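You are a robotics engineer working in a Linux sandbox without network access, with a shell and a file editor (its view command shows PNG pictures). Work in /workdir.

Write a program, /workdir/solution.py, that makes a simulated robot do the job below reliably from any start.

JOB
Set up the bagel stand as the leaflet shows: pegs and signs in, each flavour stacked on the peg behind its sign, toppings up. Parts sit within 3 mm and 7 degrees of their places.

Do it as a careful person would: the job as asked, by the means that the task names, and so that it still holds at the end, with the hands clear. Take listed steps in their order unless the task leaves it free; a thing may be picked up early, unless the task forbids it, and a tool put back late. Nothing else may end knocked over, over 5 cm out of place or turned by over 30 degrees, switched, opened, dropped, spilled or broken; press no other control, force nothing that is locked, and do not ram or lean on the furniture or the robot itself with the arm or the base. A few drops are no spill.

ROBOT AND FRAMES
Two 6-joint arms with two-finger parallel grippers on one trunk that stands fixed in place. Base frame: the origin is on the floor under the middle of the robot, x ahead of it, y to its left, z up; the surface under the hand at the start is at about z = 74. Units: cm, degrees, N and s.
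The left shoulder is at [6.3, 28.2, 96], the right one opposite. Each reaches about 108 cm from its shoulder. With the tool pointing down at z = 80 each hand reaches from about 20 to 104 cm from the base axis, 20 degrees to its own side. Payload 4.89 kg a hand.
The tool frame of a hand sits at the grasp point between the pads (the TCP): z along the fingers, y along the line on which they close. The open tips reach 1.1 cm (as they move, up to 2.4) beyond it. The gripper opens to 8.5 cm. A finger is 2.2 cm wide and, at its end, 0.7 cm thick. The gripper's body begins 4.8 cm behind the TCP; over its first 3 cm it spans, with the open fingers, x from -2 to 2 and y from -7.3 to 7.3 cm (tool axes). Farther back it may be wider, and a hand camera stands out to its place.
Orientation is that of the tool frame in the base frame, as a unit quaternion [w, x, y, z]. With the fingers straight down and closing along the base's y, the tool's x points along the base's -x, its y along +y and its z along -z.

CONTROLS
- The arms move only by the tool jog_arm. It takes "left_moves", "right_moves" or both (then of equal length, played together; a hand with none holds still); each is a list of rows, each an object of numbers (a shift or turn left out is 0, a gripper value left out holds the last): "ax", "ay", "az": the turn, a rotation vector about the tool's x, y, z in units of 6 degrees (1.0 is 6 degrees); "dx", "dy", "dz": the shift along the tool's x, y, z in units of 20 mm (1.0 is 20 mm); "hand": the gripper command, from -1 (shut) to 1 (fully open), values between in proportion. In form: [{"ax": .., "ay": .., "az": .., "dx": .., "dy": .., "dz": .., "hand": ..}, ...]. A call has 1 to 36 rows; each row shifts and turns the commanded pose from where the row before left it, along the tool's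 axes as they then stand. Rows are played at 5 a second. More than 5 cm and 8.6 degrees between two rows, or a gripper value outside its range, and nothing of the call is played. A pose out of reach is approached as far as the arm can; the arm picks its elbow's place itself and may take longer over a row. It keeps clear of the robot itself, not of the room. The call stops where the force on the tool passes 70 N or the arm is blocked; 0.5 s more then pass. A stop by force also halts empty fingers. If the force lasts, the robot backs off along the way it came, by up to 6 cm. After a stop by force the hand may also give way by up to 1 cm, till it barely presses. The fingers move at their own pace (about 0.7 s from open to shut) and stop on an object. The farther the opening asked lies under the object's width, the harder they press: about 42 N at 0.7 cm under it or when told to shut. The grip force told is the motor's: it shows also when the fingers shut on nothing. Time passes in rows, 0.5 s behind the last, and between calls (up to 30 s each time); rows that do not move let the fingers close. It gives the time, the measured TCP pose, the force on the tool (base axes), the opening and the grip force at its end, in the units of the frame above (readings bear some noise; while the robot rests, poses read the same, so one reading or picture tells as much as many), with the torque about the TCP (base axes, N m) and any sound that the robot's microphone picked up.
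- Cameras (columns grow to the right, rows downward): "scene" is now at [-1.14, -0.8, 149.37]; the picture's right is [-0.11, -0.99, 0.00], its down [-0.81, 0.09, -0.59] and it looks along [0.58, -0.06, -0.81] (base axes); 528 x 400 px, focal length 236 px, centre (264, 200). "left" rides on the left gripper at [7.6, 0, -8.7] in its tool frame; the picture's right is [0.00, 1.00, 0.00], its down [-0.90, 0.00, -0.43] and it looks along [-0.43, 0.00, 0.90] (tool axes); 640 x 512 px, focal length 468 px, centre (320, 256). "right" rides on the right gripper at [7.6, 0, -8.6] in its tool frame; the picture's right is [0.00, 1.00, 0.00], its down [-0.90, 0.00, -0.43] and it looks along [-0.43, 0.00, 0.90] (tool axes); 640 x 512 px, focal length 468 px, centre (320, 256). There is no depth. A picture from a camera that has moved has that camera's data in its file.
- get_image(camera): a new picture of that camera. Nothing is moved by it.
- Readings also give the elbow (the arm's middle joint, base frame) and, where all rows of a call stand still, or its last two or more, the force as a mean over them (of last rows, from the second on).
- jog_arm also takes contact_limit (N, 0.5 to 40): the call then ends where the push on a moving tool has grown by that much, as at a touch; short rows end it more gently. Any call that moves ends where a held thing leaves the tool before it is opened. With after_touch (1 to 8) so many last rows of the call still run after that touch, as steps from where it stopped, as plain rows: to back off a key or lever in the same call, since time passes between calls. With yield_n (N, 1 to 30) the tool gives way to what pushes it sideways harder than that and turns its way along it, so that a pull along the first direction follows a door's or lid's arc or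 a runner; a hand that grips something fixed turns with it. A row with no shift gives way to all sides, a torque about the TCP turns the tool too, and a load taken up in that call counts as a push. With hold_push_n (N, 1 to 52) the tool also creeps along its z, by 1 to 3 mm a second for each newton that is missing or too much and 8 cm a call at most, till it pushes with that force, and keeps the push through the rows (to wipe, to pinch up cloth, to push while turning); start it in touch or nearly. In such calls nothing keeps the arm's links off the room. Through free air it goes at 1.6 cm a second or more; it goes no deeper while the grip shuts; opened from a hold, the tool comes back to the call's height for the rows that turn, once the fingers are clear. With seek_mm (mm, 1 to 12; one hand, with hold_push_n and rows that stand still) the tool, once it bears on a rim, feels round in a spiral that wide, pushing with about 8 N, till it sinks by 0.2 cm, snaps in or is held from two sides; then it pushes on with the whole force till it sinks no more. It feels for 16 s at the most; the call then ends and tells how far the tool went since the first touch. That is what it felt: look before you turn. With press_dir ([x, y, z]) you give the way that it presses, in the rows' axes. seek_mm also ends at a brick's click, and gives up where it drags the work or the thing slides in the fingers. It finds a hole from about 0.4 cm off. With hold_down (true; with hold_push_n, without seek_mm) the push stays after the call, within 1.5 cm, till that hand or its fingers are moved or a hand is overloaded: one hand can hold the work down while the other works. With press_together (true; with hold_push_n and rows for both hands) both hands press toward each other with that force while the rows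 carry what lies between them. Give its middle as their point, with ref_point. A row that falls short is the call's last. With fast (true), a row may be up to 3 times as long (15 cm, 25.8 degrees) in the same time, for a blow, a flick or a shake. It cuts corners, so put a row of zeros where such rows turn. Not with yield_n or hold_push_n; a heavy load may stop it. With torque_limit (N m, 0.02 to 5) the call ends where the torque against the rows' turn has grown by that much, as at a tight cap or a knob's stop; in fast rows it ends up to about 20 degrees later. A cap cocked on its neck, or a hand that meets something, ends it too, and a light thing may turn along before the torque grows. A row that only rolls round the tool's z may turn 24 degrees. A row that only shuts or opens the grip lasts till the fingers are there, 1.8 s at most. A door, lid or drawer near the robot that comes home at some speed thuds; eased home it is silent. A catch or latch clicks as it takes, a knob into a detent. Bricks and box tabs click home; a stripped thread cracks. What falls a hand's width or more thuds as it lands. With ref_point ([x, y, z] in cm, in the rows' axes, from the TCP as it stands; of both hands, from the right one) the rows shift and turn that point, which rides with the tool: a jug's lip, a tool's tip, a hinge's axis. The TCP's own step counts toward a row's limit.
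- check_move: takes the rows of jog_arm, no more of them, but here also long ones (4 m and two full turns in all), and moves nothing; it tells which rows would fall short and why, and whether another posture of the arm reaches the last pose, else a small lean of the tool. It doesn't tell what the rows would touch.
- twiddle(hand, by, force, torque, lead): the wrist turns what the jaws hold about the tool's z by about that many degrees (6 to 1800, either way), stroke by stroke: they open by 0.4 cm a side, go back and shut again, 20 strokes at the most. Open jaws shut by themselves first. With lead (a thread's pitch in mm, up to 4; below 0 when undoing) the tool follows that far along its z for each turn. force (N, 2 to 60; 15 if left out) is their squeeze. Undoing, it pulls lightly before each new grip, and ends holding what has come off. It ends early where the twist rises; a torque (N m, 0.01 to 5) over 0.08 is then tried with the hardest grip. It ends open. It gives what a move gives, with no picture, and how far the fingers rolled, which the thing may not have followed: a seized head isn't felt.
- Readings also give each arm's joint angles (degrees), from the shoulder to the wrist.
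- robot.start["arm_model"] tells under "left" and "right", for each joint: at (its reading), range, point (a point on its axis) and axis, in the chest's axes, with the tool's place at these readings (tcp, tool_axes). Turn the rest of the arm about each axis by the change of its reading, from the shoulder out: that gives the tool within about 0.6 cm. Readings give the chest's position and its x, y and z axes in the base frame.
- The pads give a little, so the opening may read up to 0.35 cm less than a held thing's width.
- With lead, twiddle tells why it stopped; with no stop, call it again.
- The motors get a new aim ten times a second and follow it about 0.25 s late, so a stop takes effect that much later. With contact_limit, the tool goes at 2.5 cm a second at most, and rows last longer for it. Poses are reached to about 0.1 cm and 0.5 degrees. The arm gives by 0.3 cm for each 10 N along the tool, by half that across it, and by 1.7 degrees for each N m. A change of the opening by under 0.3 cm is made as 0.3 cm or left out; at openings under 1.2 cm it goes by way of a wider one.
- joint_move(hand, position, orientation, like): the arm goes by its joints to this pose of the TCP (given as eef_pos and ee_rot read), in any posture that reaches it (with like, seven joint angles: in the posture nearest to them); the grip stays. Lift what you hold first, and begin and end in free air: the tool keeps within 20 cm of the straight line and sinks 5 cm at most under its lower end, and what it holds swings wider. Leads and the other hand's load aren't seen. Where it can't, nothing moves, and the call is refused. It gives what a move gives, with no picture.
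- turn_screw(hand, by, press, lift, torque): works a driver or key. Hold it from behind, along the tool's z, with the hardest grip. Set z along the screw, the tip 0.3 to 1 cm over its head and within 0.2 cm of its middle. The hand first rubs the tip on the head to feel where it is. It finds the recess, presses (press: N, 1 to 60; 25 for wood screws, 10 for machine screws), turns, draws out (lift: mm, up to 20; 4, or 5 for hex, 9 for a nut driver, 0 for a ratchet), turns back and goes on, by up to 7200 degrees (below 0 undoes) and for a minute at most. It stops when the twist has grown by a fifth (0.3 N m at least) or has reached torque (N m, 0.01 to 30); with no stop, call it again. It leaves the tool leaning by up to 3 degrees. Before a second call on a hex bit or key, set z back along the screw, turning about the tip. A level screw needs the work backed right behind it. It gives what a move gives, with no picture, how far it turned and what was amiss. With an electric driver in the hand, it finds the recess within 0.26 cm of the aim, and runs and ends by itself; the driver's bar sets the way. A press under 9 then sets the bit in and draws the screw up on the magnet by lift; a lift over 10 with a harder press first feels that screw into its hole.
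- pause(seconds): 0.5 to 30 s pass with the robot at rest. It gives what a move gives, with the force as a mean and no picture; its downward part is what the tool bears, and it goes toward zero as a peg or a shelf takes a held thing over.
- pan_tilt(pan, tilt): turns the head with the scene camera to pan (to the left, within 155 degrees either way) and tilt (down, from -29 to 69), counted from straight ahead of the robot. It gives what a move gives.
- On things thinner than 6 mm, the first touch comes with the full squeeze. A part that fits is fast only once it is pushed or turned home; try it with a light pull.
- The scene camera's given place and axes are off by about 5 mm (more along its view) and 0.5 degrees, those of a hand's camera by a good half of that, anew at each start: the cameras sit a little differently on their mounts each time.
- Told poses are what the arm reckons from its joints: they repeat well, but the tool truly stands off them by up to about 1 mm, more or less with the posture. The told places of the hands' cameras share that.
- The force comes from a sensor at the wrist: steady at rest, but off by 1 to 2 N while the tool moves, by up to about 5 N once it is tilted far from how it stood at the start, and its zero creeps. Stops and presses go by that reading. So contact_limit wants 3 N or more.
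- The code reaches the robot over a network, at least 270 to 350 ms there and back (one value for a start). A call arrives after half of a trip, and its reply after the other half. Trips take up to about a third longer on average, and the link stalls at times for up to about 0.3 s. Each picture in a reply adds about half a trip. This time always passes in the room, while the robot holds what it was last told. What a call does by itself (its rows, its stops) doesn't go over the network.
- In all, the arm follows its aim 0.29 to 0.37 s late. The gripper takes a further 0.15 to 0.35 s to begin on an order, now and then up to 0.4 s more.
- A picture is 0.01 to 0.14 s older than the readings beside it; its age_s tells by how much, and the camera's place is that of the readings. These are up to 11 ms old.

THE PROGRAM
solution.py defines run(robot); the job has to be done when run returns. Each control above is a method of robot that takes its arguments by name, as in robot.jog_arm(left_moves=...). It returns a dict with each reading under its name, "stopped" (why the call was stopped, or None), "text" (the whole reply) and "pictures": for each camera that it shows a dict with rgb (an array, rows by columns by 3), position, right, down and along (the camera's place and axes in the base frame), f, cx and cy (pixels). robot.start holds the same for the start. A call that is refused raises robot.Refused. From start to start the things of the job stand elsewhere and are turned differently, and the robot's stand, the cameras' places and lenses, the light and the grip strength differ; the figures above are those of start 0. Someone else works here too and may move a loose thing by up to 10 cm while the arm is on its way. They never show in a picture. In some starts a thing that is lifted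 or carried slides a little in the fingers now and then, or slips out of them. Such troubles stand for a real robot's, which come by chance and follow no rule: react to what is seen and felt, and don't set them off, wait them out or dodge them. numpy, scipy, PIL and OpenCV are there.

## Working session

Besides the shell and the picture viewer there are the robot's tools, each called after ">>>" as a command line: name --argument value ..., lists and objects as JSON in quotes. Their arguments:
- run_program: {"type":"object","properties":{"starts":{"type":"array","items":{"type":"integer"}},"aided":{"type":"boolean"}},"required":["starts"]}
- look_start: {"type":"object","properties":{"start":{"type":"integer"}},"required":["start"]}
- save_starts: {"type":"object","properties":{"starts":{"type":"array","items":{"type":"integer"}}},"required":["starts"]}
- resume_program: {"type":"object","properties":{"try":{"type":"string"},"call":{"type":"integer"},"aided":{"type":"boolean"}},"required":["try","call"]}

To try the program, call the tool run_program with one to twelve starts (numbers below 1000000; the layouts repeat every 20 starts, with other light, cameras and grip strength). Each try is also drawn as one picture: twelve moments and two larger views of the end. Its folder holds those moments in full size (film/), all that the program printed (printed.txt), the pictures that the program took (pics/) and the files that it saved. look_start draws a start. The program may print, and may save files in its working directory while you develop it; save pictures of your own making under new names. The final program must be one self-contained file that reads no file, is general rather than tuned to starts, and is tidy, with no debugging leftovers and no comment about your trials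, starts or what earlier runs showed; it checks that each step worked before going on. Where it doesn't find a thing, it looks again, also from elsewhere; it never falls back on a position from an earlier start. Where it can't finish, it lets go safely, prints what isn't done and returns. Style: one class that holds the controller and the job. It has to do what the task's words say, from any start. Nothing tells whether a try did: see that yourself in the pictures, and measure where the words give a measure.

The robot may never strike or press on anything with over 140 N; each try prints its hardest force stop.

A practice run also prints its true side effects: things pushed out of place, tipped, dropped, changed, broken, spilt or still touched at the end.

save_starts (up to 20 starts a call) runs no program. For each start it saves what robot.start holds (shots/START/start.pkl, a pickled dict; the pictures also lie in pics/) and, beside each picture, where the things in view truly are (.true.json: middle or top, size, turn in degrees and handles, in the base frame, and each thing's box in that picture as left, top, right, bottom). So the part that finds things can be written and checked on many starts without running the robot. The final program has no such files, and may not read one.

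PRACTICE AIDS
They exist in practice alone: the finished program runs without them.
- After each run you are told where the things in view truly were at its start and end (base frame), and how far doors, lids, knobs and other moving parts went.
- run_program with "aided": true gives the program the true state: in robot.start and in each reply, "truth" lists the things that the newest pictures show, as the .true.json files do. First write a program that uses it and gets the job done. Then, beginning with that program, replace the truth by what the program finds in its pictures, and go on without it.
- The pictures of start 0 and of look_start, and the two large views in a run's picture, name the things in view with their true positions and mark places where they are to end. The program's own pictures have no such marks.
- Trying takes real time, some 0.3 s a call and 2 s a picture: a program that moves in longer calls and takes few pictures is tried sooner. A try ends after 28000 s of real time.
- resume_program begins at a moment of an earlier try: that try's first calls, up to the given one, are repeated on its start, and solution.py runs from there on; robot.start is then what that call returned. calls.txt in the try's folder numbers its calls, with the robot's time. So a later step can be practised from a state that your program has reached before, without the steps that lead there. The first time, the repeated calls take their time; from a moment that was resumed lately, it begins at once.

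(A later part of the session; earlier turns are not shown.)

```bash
            for _, (position, rotation) in sorted(found, key=lambda pair: -pair[0]):
                if len(kept) < count and all(np.linalg.norm(position - other) > 22 for other in kept):
                    kept.append(position)
                    if rotation[0, 1] < 0:
                        rotation = self.turn(180 * Z) @ rotation
                    fixture = self.thing(kind, (position, rotation))
                    if kind == 'leaflet':
                        fixture.size = np.array([42.0, 14.0, 32.0])
                        fixture.pose = self.chain(fixture.pose, (np.array([0, 6.0, 14.0]), np.eye(3)))
                    same = [thing for thing in known if np.linalg.norm(thing.pose[0] - fixture.pose[0]) < 14]
                    if same:
                        self.shift(same[0], fixture.pose)
                    elif len(known) < count:
                        self.things.append(fixture)

    def note_rack(self, rack):
        """Looks which pegs and signs stand in the rack."""
        self.things = [thing for thing in self.things if thing.support is not rack]
        hand = self.hand_for(rack.pose[0])
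        square = self.angles(rack.pose[1])[2] + 90 - self.bearing(hand, rack.pose[0])
        views = [self.view(hand, rack.pose[0] + 3 * Z, 33, square + swing, lean) for swing, lean in ((0, 28), (25, 40))]
        rack.pose = self.match(rack, views, (1, 1, 0, 0, 0, 3))[1]
        for (form, y), column in itertools.product((('sign', RACK_SIGN_Y), ('peg', RACK_PEG_Y)), (-1, 0, 1)):
            options = []
            for kind in (kind for kind in KINDS if KINDS[kind][0] == form):
                place = np.array([column * RACK_PITCH, y, RACK_FLOOR + KINDS[kind][1][2] / 2])
                part = self.thing(kind, self.chain(rack.pose, (place, np.eye(3))))
                part.support = rack
                rating, part.pose = self.match(part, views, (0.4, 0.4, 0, 0, 0, 1))
                if rating > 0.4 and self.looks_right(part, views):
                    options.append((rating, part))
            if options:
                self.things.append(max(options, key=lambda pair: pair[0])[1])

    def survey(self):
        """Finds everything on the table and calibrates both hand cameras on the base."""
        views, pose = [], None
        for view in self.overviews():
            views.append(view)
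            pose = pose or self.find_base(view)
            if pose and len(views) >= 3:
                break
        else:
            raise RuntimeError('the base was not found')
        self.base = self.thing('base', pose)
        self.things.append(self.base)
        self.note_fixtures(views)
        for hand in ('right', 'left'):
            self.calibrate_arm(hand, fixes_base=hand == 'right')
        for view in views:
            self.mount(view)
        self.note_fixtures(views)
        for view in views:
            self.note_bagels(view)
        for rack in [thing for thing in self.things if thing.kind == 'rack']:
            self.note_rack(rack)

    def calibrate_arm(self, hand, fixes_base):
        arm = self.arms[hand]
        for _ in range(3):
            target = self.base.pose[0] + BASE_TOP * Z
            views = [self.view(hand, target, *place)
                     for place in ((38, 0, 5), (27, -70, 25), (27, 0, 42), (27, 70, 25), (25, 0, 0))]
            rating, pose = self.calibrate(hand, views, self.base)
            if rating > 0.8 and fixes_base:
                arm.offset = (TABLE + BASE_TOP - pose[0][2]) * Z
                self.base.pose = pose[0] + arm.offset, pose[1]
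            elif rating > 0.8:
                arm.offset = self.base.pose[0] - pose[0]
            if rating > 0.8 and np.linalg.norm(arm.offset[:2]) < 0.5:
                arm.aim = self.pose(hand)
                return
            arm.offset, arm.camera_shift, arm.camera_turn = np.zeros(3), np.zeros(3), np.eye(3)
            self.refind_base(hand)
        raise RuntimeError('the %s camera could not be calibrated' % hand)

    def refind_base(self, hand):
        for place in ((40, 0, 15), (45, 60, 25), (52, -60, 15)):
            pose = self.find_base(self.view(hand, self.base.pose[0], *place))
            if pose:
                return self.shift(self.base, pose)
        raise RuntimeError('the base was not found again')

    def check_base(self, view):
        """Follows the base in a picture taken over it; false if it is no longer there."""
        rating, pose = self.match(self.base, [view], (0.2, 0.2, 0, 0, 0, 0.7), contour=self.marks, least=0.2)
        if rating > 0.65:
            self.shift(self.base, pose)
            return True
        return self.match(self.base, [view], (0.1, 0.1, 0, 0, 0, 0.3), least=0.1)[0] > 0.5

    def inspect(self, kind, position):
        """Looks closely, from four sides, for a part in any pose near a place."""
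        hand = self.hand_for(position)
        views = [self.view(hand, position, 28, *place) for place in ((-80, 35), (0, 32), (0, 3), (80, 35))]
        for rating, pose in self.detect(kind, views, self.parts(), True, position)[:3]:
            part = self.thing(kind, pose)
            for _ in range(2):
                part.pose = self.match(part, views, (0.5, 0.5, 0.5, 20, 20, 20))[1]
            if rating > 0.6 and self.looks_right(part, views):
                self.level(part, views)
                if part.form != 'peg':
                    self.find_top(part, views)
                self.things.insert(0, part)
                return part
        return None

    def search(self, kind, near):
        """Looks for a part that is not where it was: first round `near`, then all over the table."""
        first = (self.view(self.hand_for(near), np.r_[near[:2], TABLE + 2], 42, *place)
                 for place in ((0, 8), (70, 30)) if near is not None)
        tried = []
        for view in itertools.chain(first, self.overviews()):
            self.note_fixtures([view])
            hidden = self.parts() + [thing for thing in self.things if thing.kind == 'rack']
            for rating, (position, _) in self.detect(kind, [view], hidden, True):
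                if rating > 0.6 and all(np.linalg.norm((position - other)[:2]) > 5 for other in tried):
                    tried.append(position)
                    part = self.inspect(kind, position)
                    if part:
                        return part
        return self.inspect(kind, np.r_[near[:2], TABLE + 2]) if near is not None else None

E
cat > e_plan.py <<'E'
    # ------------------------------------------------------------------ planning

    def grasps(self, part):
        """Ways to take a part: pairs of tool pose and the part's width between the pads."""
        position, rotation = part.pose
        if part.form == 'sign':
            pinches = [(rotation @ self.turn(spin * Z), 1.4, part.size[0]) for spin in (0, 180)]
            pinches += [(rotation @ self.turn(spin * Y), 0.0, part.size[2]) for spin in (90, -90)]
        else:
            level = np.degrees(np.arctan2(-rotation[2, 0], rotation[2, 1])) if abs(rotation[2, 2]) < 0.999 else 0
            ends, along = ((0, 180), part.size[2] / 2 - 1.8) if part.form == 'peg' else ((0,), 0.0)
            pinches = [(rotation @ self.turn((level + spin) * Z) @ self.turn(end * X), along, part.size[0])
                       for spin in range(0, 360, 15) for end in ends]
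        handling = HANDLING[part.form]
        bottom = position[2] - self.half_height(part, rotation)
        pitches = self.turn(np.arange(0, 360, 15)[:, None] * X) @ -np.array([Y, X, Z])
        for frame, along, width in pinches:
            point = position + along * frame[:, 2]
            room = point[2] - bottom - handling.gap
            for tool in frame @ pitches:
                slant, steep = abs(tool[2, 0]), -tool[2, 2]
                if steep > 0.45 and abs(tool[2, 1]) < 0.6:
                    # A slanted finger has only its lower corner beside a flat part.
                    side = 1.1 if slant < 0.1 else min(1.1, room / (steep + slant))
                    depth = min(handling.depth, (room - side * slant) / steep)
                    touch = np.array([(side - 1.1) * np.sign(tool[2, 0]), 0, self.tip(width) - depth])
                    yield (point - tool @ touch, tool), width

    def effort(self, hand, poses, opening, things):
        """How awkward each of some tool poses is; infinite where it is blocked or out of reach."""
        positions, rotations = (np.array(column) for column in zip(*poses))
        balls = self.body(opening)
        tight = self.clearance(hand, (positions, rotations), balls, things)
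        roomy = np.min([self.clearance(hand, (positions - back * rotations[..., 2] + 0.45 * Z, rotations), balls, things)
                        for back in (0, 1.5, 3, 5.5)], 0)
        _, stretch, roll = self.wrist(hand, (positions, rotations))
        lean = np.degrees(np.arccos(np.clip(-rotations[:, 2, 2], -1, 1)))
        cost = (12 * np.maximum(0.6 - roomy, 0) + (roll / 130) ** 2 + (lean / 40) ** 2
                + 0.01 * stretch + 0.4 * np.maximum(stretch - 75, 0) + 0.2 * np.maximum(32 - stretch, 0))
        return np.where((tight > -0.15) & (roomy > 0.05) & (stretch < 80.5) & (roll < 168) & (lean < 64), cost, np.inf)

    def seat_pose(self, seat, turn=np.eye(3)):
        return self.chain(self.base.pose, (seat.position, turn))

    def seatings(self, part, hold, seat):
        """Ways to put a held part into its seat: (cost, tool pose, the part's turn on the base)."""
        if part.form == 'sign':
            turns = [(0.0, np.eye(3)), (4.0, self.turn(180 * Z))]
        elif part.form == 'peg':
            upright = self.turn(180 * (hold[0] @ hold[1][:, 2] > 0) * X)
            turns = [(0.0, turn @ upright) for turn in self.turn(np.arange(0, 360, 15)[:, None] * Z)]
        elif hold[1][2, 2] < -0.98:
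            turns = [(0.0, turn) for turn in self.turn(np.arange(0, 360, 15)[:, None] * Z)]
        else:
            turns = []
        return [(cost, self.tool_at(seat, turn, hold), turn) for cost, turn in turns]

    def tool_at(self, seat, turn, hold):
        """Where the tool lets go of a part: at its seat, or as low as a peg leaves room for the palm."""
        tool = self.chain(self.seat_pose(seat, turn), self.invert(hold))
        if seat.peg_top is None:
            return tool
        return self.raised(tool, max(0.12, self.base.pose[0][2] + seat.peg_top - 4.45 - tool[0][2]))

    def free_spot(self, part):
        """A clear place on the table near a part, among the other things."""
        fixtures = [thing for thing in self.things if thing.form in ('box', 'tray')]
        corners = np.vstack([thing.pose[0] + self.contours[thing.kind][0] @ thing.pose[1].T for thing in fixtures])
        low, high = corners.min(0) + 4, corners.max(0) - 4
        spots = np.mgrid[max(low[0], 32):min(high[0], 72):1.5, low[1]:high[1]:1.5, TABLE + 0.5:TABLE + 1]
        spots = spots.reshape(3, -1).T
        room = np.min([self.distance(thing, spots) for thing in self.others(part)], 0)
        merit = np.minimum(room, 10) - 0.06 * np.linalg.norm(spots - part.pose[0], axis=1)
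        return spots[(merit + self.random.normal(0, 0.3, len(spots))).argmax()]

    def restings(self, part, hold, spot, opening):
        """Ways to lay a held part down at a spot: (cost, tool pose, None). A bagel is let go so that
        it tips over toppings up, if the hand can turn it that far."""
        pitches = np.arange(-55, 56, 5)
        ups = np.array([(self.tool(0, pitch) @ hold[1])[2] for pitch in pitches])
        if part.form == 'bagel':
            costs = np.where(ups[:, 2] > 0.3, 3 * (1 - ups[:, 2]), 12 + 5 * ups[:, 2])
        else:
            costs = 10 * (np.abs(ups[:, 2]) if part.form == 'peg' else np.hypot(ups[:, 0], ups[:, 2]))
        options, balls = [], self.body(opening)
        for yaw in range(0, 360, 30):
            rotation = self.tool(yaw, pitches[costs.argmin()])
            position = spot - rotation @ hold[0]
            position[2] = TABLE + 0.15 + max(self.half_height(part, rotation @ hold[1]) - rotation[2] @ hold[0],
                                             (balls[:, 3] - balls[:, :3] @ rotation[2]).max())
            options.append((costs.min(), (position, rotation), None))
        return options

    def plans(self, part, seat):
        """Ways to bring a part to its seat or, with no seat, to a free spot; the easiest first."""
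        others, plans = self.others(part), []
        grasps = list(self.grasps(part))
        spot = None if seat else self.free_spot(part)
        bystanders = [thing for thing in others if not (seat and thing.form == 'peg' and thing.placed
                                                        and self.distance(thing, self.seat_pose(seat)[0]) < 0)]
        for hand, width in itertools.product(SIDES, sorted({width for _, width in grasps})):
            tools = [tool for tool, across in grasps if across == width]
            opening = width + HANDLING[part.form].spare
            costs = self.effort(hand, tools, opening, others) + 0.5 * self.arms[hand].parked
            count = 0
            for index in np.argsort(costs):
                if not np.isfinite(costs[index]) or count > 40:
                    break
                hold = self.chain(self.invert(tools[index]), part.pose)
                options = self.seatings(part, hold, seat) if seat else self.restings(part, hold, spot, opening)
                if not options:
                    continue
                count += 1
                extras, goals, turns = zip(*options)
                swings = [abs(self.split(hand, goal)[6] - self.split(hand, tools[index])[6]) for goal in goals]
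                totals = costs[index] + self.effort(hand, goals, opening, bystanders) + extras + np.array(swings) / 300
                best = totals.argmin()
                if np.isfinite(totals[best]):
                    plans.append(Record(cost=totals[best], hand=hand, width=width, opening=opening, hold=hold,
                                        pick=tools[index], goal=goals[best], turn=turns[best], seat=seat))
        return sorted(plans, key=lambda plan: plan.cost)

    def choose(self, part, seat):
        """The easiest plan that the arm can carry out; a part that is awkward to take goes aside first."""
        for target in (seat, None):
            for plan in self.plans(part, target)[:14]:
                self.use(plan.hand)
                above = self.backed(plan.pick, 8)
                if self.reachable(plan.hand, [above, plan.pick, above, self.raised(plan.goal, 8), plan.goal]):
                    return plan
        raise RuntimeError('there is no way to take the %s' % part.kind)

    def detour(self, part, seat):
        """Corners that keep a carried part from passing over the other pegs and their stacks."""
        x, y, _ = self.chain(self.invert(self.base.pose), part.pose)[0]
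        goal = seat.position[0]
        if part.form != 'sign':
            corners = [(goal, SOCKET_Y + 7 * np.sign(y - SOCKET_Y))]
        elif y < SLOT_Y + 1:
            corners = []
        else:
            end = 18 * np.sign(x + goal if y > 8 else x)
            corners = [(end, 9)] * bool(y > 8) + [(end, -9), (goal, -9)]
        return [self.chain(self.base.pose, (np.array([*corner, 0]), np.eye(3)))[0][:2] for corner in corners]

E
cat > f_job.py <<'E'
    # ------------------------------------------------------------------ handling

    def approach(self, part, plan):
        """Brings the open fingers round a part, looking on the way; false if it has been moved."""
        hand, standoff = plan.hand, HANDLING[part.form].standoff
        planned = part.pose[0]
        for back in (standoff + 6, standoff, 0):
            goal = self.backed(self.chain(part.pose, self.invert(plan.hold)), back)
            if back > standoff:
                self.travel(hand, goal, opening=plan.opening)
            elif back:
                self.move(hand, goal, step=2.0)
            elif self.move(hand, goal, step=0.5, contact_limit=5) and self.miss(hand, goal)[0] > 0.4:
                self.move(hand, self.backed(goal, standoff + 4), step=2.0)
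                self.things = self.others(part)
                raise RuntimeError('the fingers met something on their way to the %s' % part.kind)
            view = self.look(hand)
            spin = 2.0 * (part.form == 'sign' or abs(part.pose[1][2, 2]) < 0.5)
            rating, pose = self.match(part, [view], (0.4, 0.4, 0, 0, 0, spin), least=0.3)
            slack = 1.0 if back else 0.5
            there = rating > (0.55 if part.form == 'bagel' else 0.3)
            if there:
                part.pose = pose
            if not there or np.linalg.norm(pose[0] - planned) > slack:
                self.move(hand, self.backed(goal, standoff + 6 - back), step=2.0)
                if not there:
                    self.things = self.others(part)
                return False
            planned = pose[0]
            if part.form == 'bagel' and back:
                before = part.pose[1], len(self.things)
                if back > standoff:
                    self.note_bagels(view)
                else:
                    self.find_top(part, [view])
                if part.pose[1] is not before[0] or len(self.things) > before[1]:
                    return False
        return True

    def take(self, part, plan):
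        """Closes the fingers on a part, gently if it is a bagel, and lifts it clear."""
        hand = plan.hand
        if part.form == 'bagel':
            for opening in (5.25, 5.1, 4.95, 4.8):
                if self.grip(hand, opening) > 2.5 or opening < 4.9:
                    break
                self.grip(hand, opening + 0.45)
        else:
            self.grip(hand, 0.0 if part.form == 'peg' else plan.width - 0.35)
        self.things = self.others(part)
        part.hold = self.chain(self.invert(self.pose(hand)), part.pose)
        part.hold[0][1] = plan.hold[0][1]
        part.home, part.support = (part.pose, part.support), None
        self.arms[hand].load = part
        start = self.arms[hand].aim
        if self.holding(hand):
            self.move(hand, self.raised(start, 2.6), step=0.8)
        if not self.holding(hand):
            raise RuntimeError('the %s did not come along' % part.kind)
        part.pose = self.chain(self.pose(hand), part.hold)

    def check_hold(self, hand, view):
        """Measures how the carried part sits in the fingers."""
        part, tool = self.arms[hand].load, self.pose(hand)
        part.pose = self.chain(tool, part.hold)
        sideways = tool[1][:, 1] * [1, 1, 0] / np.hypot(*tool[1][:2, 1])
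        frame = np.transpose([np.cross(sideways, Z), sideways, Z])
        pivot = {'peg': 1.0, 'bagel': 2.0, 'sign': 4.0}[part.form]
        rating, pose = self.match(part, [view], (0.15, 0.1, 0.6, 1.0, pivot, 1.0), frame, least=0.3)
        if rating > 0.4:
            part.pose, part.hold = pose, self.chain(self.invert(tool), pose)
        elif not self.holding(hand):
            raise RuntimeError('the %s slipped out' % part.kind)

    def insert(self, plan):
        """Carries the part to its seat and lowers it in; false if it would not go in."""
        hand, seat = plan.hand, plan.seat
        part = self.arms[hand].load
        mouth = BASE_TOP if seat.peg_top is None else seat.peg_top
        height = mouth + 0.9 + part.size[2] / 2 - seat.position[2]

        def hover():
            return self.raised(self.chain(self.seat_pose(seat, plan.turn), self.invert(part.hold)), height)

        def gap():
            return (self.chain(self.pose(hand), part.hold)[0] - self.seat_pose(seat)[0])[2]

        self.travel(hand, hover(), corners=self.detour(part, seat))
        for attempt in range(4):
            view = self.look(hand)
            self.check_hold(hand, view)
            if not self.check_base(view):
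                self.refind_base(hand)
                self.travel(hand, hover())
                continue
            self.settle(hand, hover())
            goal = self.tool_at(seat, plan.turn, part.hold)
            if part.form == 'bagel':
                if self.move(hand, goal, step=0.5, contact_limit=5) and gap() < height - 2.4:
                    self.move(hand, goal, step=0.5, contact_limit=4)
                if gap() < height - 2.4:
                    return True
            else:
                self.move(hand, self.raised(goal, -0.15), step=0.4, contact_limit=6)
                if gap() > 0.9 and self.holding(hand):
                    down = self.pose(hand)[1].T @ -Z
                    self.jog(hand, [{'dz': 0.0} for _ in range(3)], hold_push_n=8, seek_mm=4, press_dir=down.tolist())
                    self.arms[hand].aim = self.pose(hand)
                    self.check_hold(hand, self.look(hand))
                if gap() < 0.9:
                    return True
            self.move(hand, self.raised(self.pose(hand), height - gap()), step=1.0)
            if not self.holding(hand):
                raise RuntimeError('the %s slipped out' % part.kind)
            self.settle(hand, hover())
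        return False

    def let_go(self, hand, opening):
        """Opens the fingers and draws the hand back."""
        part, self.arms[hand].load = self.arms[hand].load, None
        part.pose = self.chain(self.pose(hand), part.hold)
        self.grip(hand, opening)
        start = self.arms[hand].aim
        self.move(hand, self.backed(start, 2), step=1.0)
        self.move(hand, self.backed(start, 8))

    def lay_down(self, hand, goal=None):
        """Sets the carried part down on the table, at a free spot if no pose is given."""
        part = self.arms[hand].load
        opening = self.reply[hand + '_grip_width'] + HANDLING[part.form].spare
        if goal is None:
            part.pose = self.chain(self.pose(hand), part.hold)
            goals = [option[1] for option in self.restings(part, part.hold, self.free_spot(part), opening)]
            goal = goals[self.effort(hand, goals, opening, self.things).argmin()]
        self.travel(hand, self.raised(goal, 2))
        self.move(hand, goal, step=0.5, contact_limit=5)
        self.let_go(hand, opening)

    def seated(self, seat, view):
        """Checks in a picture that a seat is filled, and notes the part if it is."""
        part = self.thing(seat.kind, self.seat_pose(seat))
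        part.support, part.placed = self.base, True
        rating, pose = self.match(part, [view], (0.15, 0.15, 0.25, 1.5, 1.5, 1.0), least=0.35)
        if rating > 0.55 and np.linalg.norm(pose[0] - part.pose[0]) < 0.6:
            seat.part = part
            self.things.append(part)
        return seat.part is not None

    def verify(self, seat, hand=None):
        """Looks whether a seat is filled: from where a hand is, then from two more sides."""
        if hand and self.seated(seat, self.look(hand)):
            return True
        position = self.seat_pose(seat)[0]
        hand = hand or self.hand_for(position)
        front = self.angles(self.turn((90 - self.bearing(hand, position)) * Z) @ self.base.pose[1])[2]
        swing = front if abs(front) < 140 else front - 180 * np.sign(front)
        for change, lean in ((-15, 30), (20, 18)):
            view = self.view(hand, position, 27, swing + change, lean)
            if not self.check_base(view):
                self.refind_base(hand)
            elif self.seated(seat, view):
                return True
        return False

    # ------------------------------------------------------------------ the job

    def seats(self):
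        """The places on the base, in the leaflet's order."""
        pegs, bagels, signs = [], [], []
        for column, (peg, flavour, count) in enumerate(COLUMNS):
            x, foot, length = (column - 1) * PITCH, BASE_TOP - HOLE_DEPTH, KINDS[peg][1][2]
            under = Record(kind=peg, position=np.array([x, SOCKET_Y, foot + length / 2]),
                           peg_top=None, under=None, part=None)
            pegs.append(under)
            for layer in range(count):
                under = Record(kind=flavour + ' bagel', position=np.array([x, SOCKET_Y, BASE_TOP + 1 + 2 * layer]),
                               peg_top=foot + length, under=under, part=None)
                bagels.append(under)
            signs.append(Record(kind=flavour + ' sign', position=np.array([x, SLOT_Y, foot + 2.3]),
                                peg_top=None, under=None, part=None))
        return pegs + bagels + signs

    def recover(self, seat, part, hand):
        """After a part has been lost: is it in its seat, back where it came from, or elsewhere?"""
        near = part.pose[0]
        if np.linalg.norm((near - self.seat_pose(seat)[0])[:2]) < 5 and self.verify(seat):
            return
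        home, support = getattr(part, 'home', (part.pose, part.support))
        if support is not None and np.linalg.norm((near - home[0])[:2]) < 5:
            self.note_fixtures([self.overview(*support.pose[0][:2])])
            self.note_rack(support)
            loose = sum(thing.kind == part.kind for thing in self.things)
            if loose >= sum(other.kind == part.kind for other in self.seats()):
                return
        self.search(part.kind, near)

    def attempt(self, seat):
        """One go at filling a seat. It may end with the part only moved to a better place."""
        loose = [thing for thing in self.things if thing.kind == seat.kind and not thing.placed]
        part = loose[0] if loose else self.search(seat.kind, None)
        if part is None:
            raise LookupError('it was not found')
        hand = None
        try:
            plan = self.choose(part, seat)
            hand = plan.hand
            if self.approach(part, plan):
                self.take(part, plan)
                if plan.seat and self.insert(plan):
                    self.let_go(hand, plan.opening)
                    if self.verify(seat, hand):
                        return
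                else:
                    self.lay_down(hand, None if plan.seat else plan.goal)
                    if self.inspect(part.kind, part.pose[0]):
                        return
        except (RuntimeError, self.robot.Refused) as trouble:
            print('%s: %s' % (seat.kind, trouble))
            self.free_hands()
        if all(thing is not part for thing in self.things):
            self.recover(seat, part, hand)

    def free_hands(self):
        """Sets down what a hand still holds, and lifts the hand clear."""
        for hand, arm in self.arms.items():
            if arm.load and self.holding(hand):
                try:
                    self.lay_down(hand)
                except RuntimeError as trouble:
                    print(trouble)
            if arm.load:
                self.let_go(hand, min(8.5, arm.load.size[0] + 1.5))

    def fill(self, seat):
        for _ in range(9):
            try:
                self.attempt(seat)
            except LookupError as trouble:
                return print('%s: %s' % (seat.kind, trouble))
            except (RuntimeError, self.robot.Refused) as trouble:
                print('%s: %s' % (seat.kind, trouble))
            if seat.part:
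                return

    def review(self, seats):
        """Looks once more at the signs and at the top of each stack, and forgets what is not there."""
        for seat in reversed(seats):
            if seat.part and not any(other.under is seat and other.part for other in seats):
                self.things, seat.part = self.others(seat.part), None
                self.verify(seat, self.hand_for(self.base.pose[0]))

    def work(self):
        seats = self.seats()
        try:
            self.survey()
            for _ in range(2):
                for seat in seats:
                    if not seat.part and (seat.under is None or seat.under.part):
                        self.fill(seat)
                self.review(seats)
                if all(seat.part for seat in seats):
                    break
        except (RuntimeError, self.robot.Refused) as trouble:
            print(trouble)
            self.free_hands()
        for hand in SIDES:
            try:
                self.park(hand)
            except (RuntimeError, self.robot.Refused) as trouble:
                print(trouble)
        missing = [seat.kind for seat in seats if not seat.part]
        print('Not in place: ' + ', '.join(missing) if missing else 'The bagel stand is set up.')


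def run(robot):
    BagelStand(robot).work()
E
cat > ../dev/t6.py <<'E'
from vt import *
for s in (0,5,9,12):
    S,V,log=mk(f'013_start{s}'); S.base=calib(S,V,show=False); S.things=[S.base]; t=time.time()
    vs=[V(i) for i in (0,2,1)]; print(S.find_base(vs[0]) is not None,S.find_base(vs[1])[0]); S.note_fixtures(vs)
    for v in vs: S.note_bagels(v)
    q=iter((8,9)); S.view=lambda *a: V(next(q)); S.note_rack([t for t in S.things if t.kind=='rack'][0])
    T=log[2]['truth']; out=[]
    for th in S.things:
        c=[u for u in T if u['name']==th.kind]; e=min([th.pose[0]-u['centre'] for u in c],key=np.linalg.norm) if c else th.pose[0]
        out.append(f"{th.kind} {e[:2]}")
    print(s,len(S.things),round(time.time()-t,1),'; '.join(out))
    if s==0:
      for seat in S.seats():
        t=time.time(); part=[x for x in S.things if x.kind==seat.kind and not x.placed][0]; P=S.plans(part,seat); p=P[0]
        print('  ',seat.kind,len(P),p.hand,round(p.cost,2),S.split(p.hand,p.pick),S.split(p.hand,p.goal),round(time.time()-t,2))
        part.pose=S.seat_pose(seat); part.placed=True; part.support=S.base
    r=[]
    for i in range(24,len(log)):
        v=V(i)
        for u in v.truth:
            if 'bagel' in u['name'] and u['tilt'] in (0,180) and np.linalg.norm(v.eye-u['centre'])<30:
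                b=S.thing(u['name'],(np.array(u['centre']),np.eye(3))); S.things=[]; c,side=S.surface(b,v); d=S.speckle(c)
                if np.isfinite(d).mean()>.7: r.append((u['name'][:4]+str(u['tilt']),round(float(np.linalg.norm(v.eye-u['centre']))),round(float(np.nanpercentile(d,93))*1000),round(float(np.nanpercentile(d,40))*1000)))
    print('   ',' '.join(f"{a}/{b}:{c},{d}" for a,b,c,d in sorted(set(r))[::2]+[x for x in r if '180' in x[0]]))
E
cd ../dev; python3 t6.py
```

```text
True [48.83 -5.94 75.3 ]
0 21 3.0 base [48.87 -5.99]; rack [63.84 -4.79]; tray [47.07 23.62]; tray [ 57.1  -33.53]; leaflet [85.9  -2.25]; flax bagel [0.2  0.34]; flax bagel [0.12 0.39]; sesame bagel [0.25 0.35]; sesame bagel [0.2  0.44]; beetroot bagel [0.18 0.4 ]; flax bagel [-0.08  0.05]; sesame bagel [-0.11  0.16]; sesame bagel [-0.1   0.19]; beetroot bagel [14.37 -5.01]; beetroot bagel [-0.04  0.14]; sesame sign [0.16 0.11]; beetroot sign [-0.01  0.06]; flax sign [0.05 0.06]; short peg [ 0.13 -0.02]; short peg [0.16 0.01]; long peg [0.05 0.05]
   short peg 82 left 1.09 [ 65.23   4.48  81.74   0.    -0.     0.   -26.2 ] [ 49.91   2.97  82.14  -0.     0.     0.   -23.77] 1.07
   long peg 82 right 1.06 [ 66.45 -13.45  83.74   0.    -0.     0.    18.8 ] [50.86 -5.78 84.14 -0.    0.    0.   21.23] 1.1
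   short peg 82 right 1.04 [65.86 -4.49 81.74  0.   -0.    0.   18.8 ] [ 51.81 -14.53  82.14  -0.     0.     0.    21.23] 1.14Traceback (most recent call last):
  File "/workdir/dev/t6.py", line 14, in <module>
    t=time.time(); part=[x for x in S.things if x.kind==seat.kind and not x.placed][0]; P=S.plans(part,seat); p=P[0]
                                                                                                                ~^^^
IndexError: list index out of range
```

```bash
cd /workdir; wc -l src/*.py; cat src/a_head.py src/b_motion.py
```

```text
  159 src/a_head.py
  185 src/b_motion.py
  252 src/c_vision.py
  282 src/d_find.py
  145 src/e_plan.py
  276 src/f_job.py
 1299 total
"""Sets up the bagel stand: pegs first, then the three stacks, then the signs.

Lengths are in cm and angles in degrees. A pose is a pair (position, rotation matrix).
"""
import itertools
from types import SimpleNamespace as Record

import cv2
import numpy as np
from scipy.ndimage import gaussian_filter1d
from scipy.spatial.transform import Rotation

X, Y, Z = np.eye(3)
DOWN = np.diag([-1.0, 1.0, -1.0])
SIDES = {'left': 1, 'right': -1}
TABLE = 74.0

# Form, size and colour of every kind of thing. A colour is (warmth, pinkness, lightness):
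# OPPONENT applied to the logarithms of red, green and blue, with the marble as white.
OPPONENT = np.array([[1, 0, -1], [1 / 2, -1, 1 / 2], [1 / 3, 1 / 3, 1 / 3]], np.float32)
KINDS = {
    'base': ('box', (26.0, 11.6, 2.6), (0.0, 0.0, 5.1)),
    'rack': ('box', (25.2, 7.4, 1.8), (0.68, -0.05, 4.7)),
    'tray': ('tray', (26.0, 17.0, 1.2), (-0.12, 0.0, 4.55)),
    'leaflet': ('sheet', (40.0, 0.4, 4.0), (0.1, -0.03, 5.0)),
    'long peg': ('peg', (1.2, 1.2, 11.2), (0.58, -0.06, 4.75)),
    'short peg': ('peg', (1.2, 1.2, 9.2), (0.58, -0.06, 4.75)),
    'flax bagel': ('bagel', (5.6, 5.6, 2.0), (0.51, 0.0, 4.35)),
    'sesame bagel': ('bagel', (5.6, 5.6, 2.0), (0.64, -0.09, 5.0)),
    'beetroot bagel': ('bagel', (5.6, 5.6, 2.0), (0.46, 0.24, 4.85)),
    'flax sign': ('sign', (5.6, 0.4, 4.6), (0.47, 0.05, 4.25)),
    'sesame sign': ('sign', (5.6, 0.4, 4.6), (0.69, -0.17, 4.95)),
    'beetroot sign': ('sign', (5.6, 0.4, 4.6), (0.53, 0.41, 4.5)),
}

# The base's frame has its origin in the middle of the slab and its slots toward -y.
PITCH, SOCKET_Y, SLOT_Y, BASE_TOP, HOLE_DEPTH = 8.8, 2.0, -4.4, 1.3, 1.6
RACK_PITCH, RACK_PEG_Y, RACK_SIGN_Y, RACK_FLOOR = 9.0, 2.1, -2.3, -0.3
TRAY_RIM, TRAY_FLOOR = 0.8, -0.2

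# How each form of part is taken: extra opening of the fingers, how far the gripped point lies
# from their tips, the gap they keep to the surface, and the stand-off of the last look.
HANDLING = {
    'peg': Record(spare=1.8, depth=2.6, gap=0.1, standoff=5.3),
    'bagel': Record(spare=1.0, depth=0.75, gap=0.25, standoff=2.8),
    'sign': Record(spare=1.1, depth=1.3, gap=0.0, standoff=3.3),
}

# The leaflet: from left to right, each peg with its flavour and the number of bagels.
COLUMNS = (('short peg', 'flax', 3), ('long peg', 'sesame', 4), ('short peg', 'beetroot', 3))


class BagelStand:
    """Controls the robot and does the job."""

    def __init__(self, robot):
        self.robot = robot
        self.reply = robot.start
        self.random = np.random.default_rng(0)
        self.contours = {kind: self.contour(*KINDS[kind][:2]) for kind in KINDS}
        self.marks = self.contour('marks', None)
        self.arms = {hand: Record(offset=np.zeros(3), camera_shift=np.zeros(3), camera_turn=np.eye(3),
                                  white=np.zeros(3), parked=False, load=None) for hand in SIDES}
        for hand, arm in self.arms.items():
            arm.aim = self.pose(hand)
        self.things = []
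        self.base = None

    # ------------------------------------------------------------------ geometry

    @staticmethod
    def turn(vector):
        """Rotation matrix of a rotation vector in degrees."""
        return Rotation.from_rotvec(vector, degrees=True).as_matrix()

    @staticmethod
    def angles(matrix):
        """Rotation vector, in degrees, of a rotation matrix."""
        return Rotation.from_matrix(matrix).as_rotvec(degrees=True)

    @staticmethod
    def chain(first, second):
        """The pose `second`, given in the frame `first`, in the frame that `first` is given in."""
        return first[0] + first[1] @ second[0], first[1] @ second[1]

    @staticmethod
    def invert(pose):
        return -pose[1].T @ pose[0], pose[1].T

    @staticmethod
    def thing(kind, pose):
        form, size, _ = KINDS[kind]
        return Record(kind=kind, form=form, size=np.array(size), pose=pose, support=None, placed=False)

    def tool(self, yaw, pitch=0.0):
        """Orientation of a hand that points down, turned by yaw and then pitched."""
        return self.turn(yaw * Z) @ self.turn(pitch * Y) @ DOWN

    def pose(self, hand):
        w, x, y, z = self.reply[hand + '_ee_rot']
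        position = np.array(self.reply[hand + '_eef_pos']) + self.arms[hand].offset
        return position, Rotation.from_quat([x, y, z, w]).as_matrix()

    @staticmethod
    def tip(opening):
        """How far the finger tips reach beyond the TCP."""
        return np.interp(opening, [0.0, 4.0, 5.3, 6.6, 8.5], [2.4, 2.2, 2.0, 1.7, 1.1])

    @staticmethod
    def bearing(hand, position):
        """Direction from an arm's shoulder to a place; the wrist's range is centred on it."""
        return np.degrees(np.arctan2(position[1] - 28.2 * SIDES[hand], position[0] - 6.3))

    @staticmethod
    def distance(thing, points):
        """Signed distance of points from a thing's surface."""
        local = (points - thing.pose[0]) @ thing.pose[1]
        outside = np.abs(local) - thing.size / 2
        rounding = thing.size[2] / 2 if thing.form == 'bagel' else 0.0
        if thing.form in ('peg', 'bagel'):
            radial = np.hypot(local[..., 0], local[..., 1]) - thing.size[0] / 2
            outside = np.stack([radial, outside[..., 2]], -1) + rounding
        gap = np.linalg.norm(np.maximum(outside, 0), axis=-1) + np.minimum(outside.max(-1), 0) - rounding
        if thing.form == 'tray':
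            gap = np.maximum(gap, np.minimum(-outside[..., :2].max(-1) - TRAY_RIM, local[..., 2] - TRAY_FLOOR))
        return gap

    @staticmethod
    def half_height(part, rotation):
        """How far a part reaches below its middle when it is turned so."""
        upright, half = np.abs(rotation[2]), part.size / 2
        if part.form == 'bagel':
            return (half[0] - half[2]) * np.hypot(*upright[:2]) + half[2]
        if part.form == 'peg':
            return half[0] * np.hypot(*upright[:2]) + half[2] * upright[2]
        return upright @ half

    def floor(self, position):
        """Height of the table, tray, rack or base under a place."""
        for thing in self.things:
            if thing.form in ('box', 'tray'):
                if np.all(np.abs((position - thing.pose[0]) @ thing.pose[1])[:2] < thing.size[:2] / 2):
                    return thing.pose[0][2] + (TRAY_FLOOR if thing.form == 'tray' else thing.size[2] / 2)
        return TABLE

    def others(self, thing):
        return [other for other in self.things if other is not thing]

    def parts(self, but=None):
        return [other for other in self.others(but) if other.form in HANDLING]

    def shift(self, fixture, pose):
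        """Gives a thing a new pose, along with what is seated in it."""
        change = self.chain(pose, self.invert(fixture.pose))
        fixture.pose = pose
        for thing in self.things:
            if thing.support is fixture:
                thing.pose = self.chain(change, thing.pose)

    # ------------------------------------------------------------------ moving

    def split(self, hand, pose):
        """A tool pose as position, lean and yaw: numbers that can be interpolated."""
        position, rotation = pose
        axis = np.cross(-Z, rotation[:, 2])
        lean = axis / (np.linalg.norm(axis) + 1e-9) * np.degrees(np.arctan2(np.linalg.norm(axis), -rotation[2, 2]))
        middle = self.bearing(hand, position)
        yaw = self.angles(self.turn(-middle * Z) @ self.turn(-lean) @ rotation @ DOWN)[2]
        return np.r_[position, lean, middle + yaw]

    def join(self, values):
        return values[..., :3], self.turn(values[..., 3:6]) @ self.turn(values[..., 6:] * Z) @ DOWN

    @staticmethod
    def between(first, last, step, angle):
        """Split poses in even steps from after the first to the last."""
        change = last - first
        count = int(np.ceil(max(np.linalg.norm(change[:3]) / step, np.linalg.norm(change[3:]) / angle, 1)))
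        return first + np.linspace(1 / count, 1, count)[:, None] * change

    def rows(self, hand, way, step, angle, rests):
        """Rows that lead from the hand's aim through the poses of `way`."""
        rows, now = [], self.arms[hand].aim
        for pose in way:
            first, last = self.split(hand, now), self.split(hand, pose)
            if rows and np.abs(last - first).max() < 0.02:
                continue
            rows += [{'dx': 0.0} for _ in range(rests if rows else 0)]
            for following in zip(*self.join(self.between(first, last, step, angle))):
                shift, turn = self.chain(self.invert(now), following)
                rows.append(dict(zip(('dx', 'dy', 'dz', 'ax', 'ay', 'az'),
                                     np.r_[shift / 2, self.angles(turn) / 6].tolist())))
                now = following
        return rows

    def jog(self, hand, rows, **options):
        self.reply = self.robot.jog_arm(**{hand + '_moves': rows}, **options)
        if self.reply['stopped']:
            self.arms[hand].aim = self.pose(hand)
        return self.reply['stopped']

    def move(self, hand, *way, step=4.0, opening=None, **options):
        """Moves through the given poses; tells why it was stopped, if it was."""
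        rows = self.rows(hand, way, step, 7.5, 2)
        if opening is not None:
            rows[0]['hand'] = opening / 4.25 - 1
        self.arms[hand].parked = False
        for first in range(0, len(rows), 36):
            if self.jog(hand, rows[first:first + 36], **options):
                return self.reply['stopped']
        shift, turn = self.miss(hand, way[-1])
        self.arms[hand].aim = way[-1] if shift < 0.15 and turn < 0.7 else self.pose(hand)
        return None

    def miss(self, hand, pose):
        """By what length and angle the hand is off a pose."""
        shift, turn = self.chain(self.invert(self.pose(hand)), pose)
        return np.linalg.norm(shift), np.linalg.norm(self.angles(turn))

    def settle(self, hand, pose, step=2.0):
        """Brings the hand to a pose in free air, closely."""
        for _ in range(3):
            shift, turn = self.miss(hand, pose)
            if shift < 0.1 and turn < 0.7:
                return
            self.move(hand, pose, step=step)
        if np.any(np.greater(self.miss(hand, pose), (0.4, 2.0))):
            raise RuntimeError('the %s hand did not get to its place' % hand)

    def grip(self, hand, opening):
        """Sets the fingers' opening and gives the force with which they then press."""
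        rows = [{'hand': opening / 4.25 - 1} for _ in range(5)]
        if self.jog(hand, rows):
            self.jog(hand, rows)
        return self.reply[hand + '_finger_force']

    def holding(self, hand):
        return self.reply[hand + '_finger_force'] > 0.8 and self.reply[hand + '_grip_width'] > 0.5

    @staticmethod
    def backed(pose, length):
        """A tool pose drawn back along the fingers."""
        return pose[0] - length * pose[1][:, 2], pose[1]

    @staticmethod
    def raised(pose, height):
        return pose[0] + height * Z, pose[1]

    def body(self, opening, load=None):
        """Balls (x, y, z, radius) in the tool frame that fill the hand and what it carries."""
        tip, half = self.tip(opening), opening / 2
        balls = [(0, 0, -6.8, 2), (0, 0, -11, 4), (0, 0, -16, 4.5), (0, 0, -23, 6.5), (5, 0, -10.5, 2.3)]
        for side in (-1, 1):
            balls += [(x, side * (half + y), tip, 0) for x in (-1.1, 0, 1.1) for y in (0, 0.7)]
            balls += [(x, side * (half + radius), tip - back, radius) for x in (-0.6, 0.6)
                      for back, radius in ((0.7, 0.45), (1.5, 0.6), (2.5, 0.75), (3.6, 0.85))]
            balls += [(0, side * (half + 1), tip - 5.2, 1.8), (0, side * (2.8 + 0.3 * opening), -6.4, 2),
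                      (0, side * 2.2, -6.8, 2), (7.6, side * 1.8, -9.4, 2.4)]
        if load is None:
            return np.array(balls)
        points, _, _, tube, _ = self.contours[load.kind]
        return np.vstack([balls, np.c_[load.hold[0] + points @ load.hold[1].T, tube]])

    @staticmethod
    def wrist(hand, poses):
        """For tool poses: where the forearm meets the wrist, how far the arm is stretched and how
        far the last joint is rolled."""
        positions, rotations = poses
        pivot = np.array([6.0, 42.0 * SIDES[hand], 96.0])
        hub = positions - 24.2 * rotations[..., 2] - pivot
        aside = np.arcsin(np.minimum(13.4 / np.hypot(hub[:, 0], hub[:, 1]), 1))
        heading = np.arctan2(hub[:, 1], hub[:, 0]) + SIDES[hand] * aside
        across = np.c_[-np.sin(heading), np.cos(heading), 0 * heading]
        link = np.cross(rotations[..., 2], across)
        link /= np.linalg.norm(link, axis=1, keepdims=True)
        joint = hub - 10 * link
        stretch = np.sqrt(np.maximum((joint ** 2).sum(1) - 13.4 ** 2, 0))
        roll = np.degrees(np.arccos(np.clip(-(link * rotations[..., 0]).sum(1), -1, 1)))
        return pivot + joint, stretch, roll

    def clearance(self, hand, poses, balls, things):
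        """Least gap between the hand and the table or the things, for each of the tool poses."""
        centres = poses[0][:, None] + balls[:, :3] @ poses[1].swapaxes(1, 2)
        centres = np.concatenate([centres, self.wrist(hand, poses)[0][:, None]], 1)
        gap = centres[..., 2] - TABLE
        for thing in things:
            gap = np.minimum(gap, self.distance(thing, centres))
        return (gap - np.r_[balls[:, 3], 7.5]).min(1)

    def route(self, hand, goal, balls, corners):
        """A way to a pose over the given corners, each leg as low as it is clear."""
        first, last = self.split(hand, self.arms[hand].aim), self.split(hand, goal)
        places = np.array([first[:2], *corners, last[:2]])
        lengths = np.cumsum(np.r_[0, np.linalg.norm(np.diff(places, axis=0), axis=1) + 1e-3])
        stops = first + (lengths / lengths[-1])[:, None] * (last - first)
        stops[:, :2], stops[1:-1, 2] = places, min(first[2], last[2])
        way = []
        for ends in zip(stops, stops[1:]):
            ends = np.array(ends)
            for height in np.arange(ends[:, 2].min(), 125):
                ends[:, 2] = np.maximum(ends[:, 2], height)
                leg = np.vstack([ends[:1], self.between(*ends, 1.2, 6.0)])
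                if self.clearance(hand, self.join(leg), balls, self.things).min() > 1.2:
                    break
            way += [self.join(end) for end in ends]
        return way + [goal]

    def travel(self, hand, goal, opening=None, corners=()):
        """Takes the hand, with what it carries, over everything to a pose."""
        arm = self.arms[hand]
        widest = max(self.reply[hand + '_grip_width'], opening or 0)
        for _ in range(3):
            way = self.route(hand, goal, self.body(widest, arm.load), corners)
            stopped = self.move(hand, *way, opening=opening)
            if arm.load and not self.holding(hand):
                raise RuntimeError('the %s slipped out' % arm.load.kind)
            if not stopped:
                return
            corners = ()
            self.move(hand, self.raised(self.pose(hand), 2))
        raise RuntimeError('the %s arm was stopped: %s' % (hand, stopped))

    def reachable(self, hand, way):
        try:
            reply = self.robot.check_move(**{hand + '_moves': self.rows(hand, way, 30.0, 40.0, 0)})
        except self.robot.Refused:
            return False
        return 'fall short' not in reply['text']

    def park(self, hand):
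        if not self.arms[hand].parked:
            self.travel(hand, (np.array([42.0, 50.0 * SIDES[hand], 106.0]), DOWN), opening=8.5)
            self.arms[hand].parked = True

    def use(self, hand):
        """Gets the other arm out of this one's way."""
        self.park('right' if hand == 'left' else 'left')

    def hand_for(self, position):
        """The hand that is best placed to look at a spot; near the middle, the one at work."""
        bias = sum(SIDES[hand] for hand, arm in self.arms.items() if not arm.parked)
        margin = 12 if position[0] < 65 else 2
        return 'left' if position[1] + margin * bias > 0 else 'right'
```

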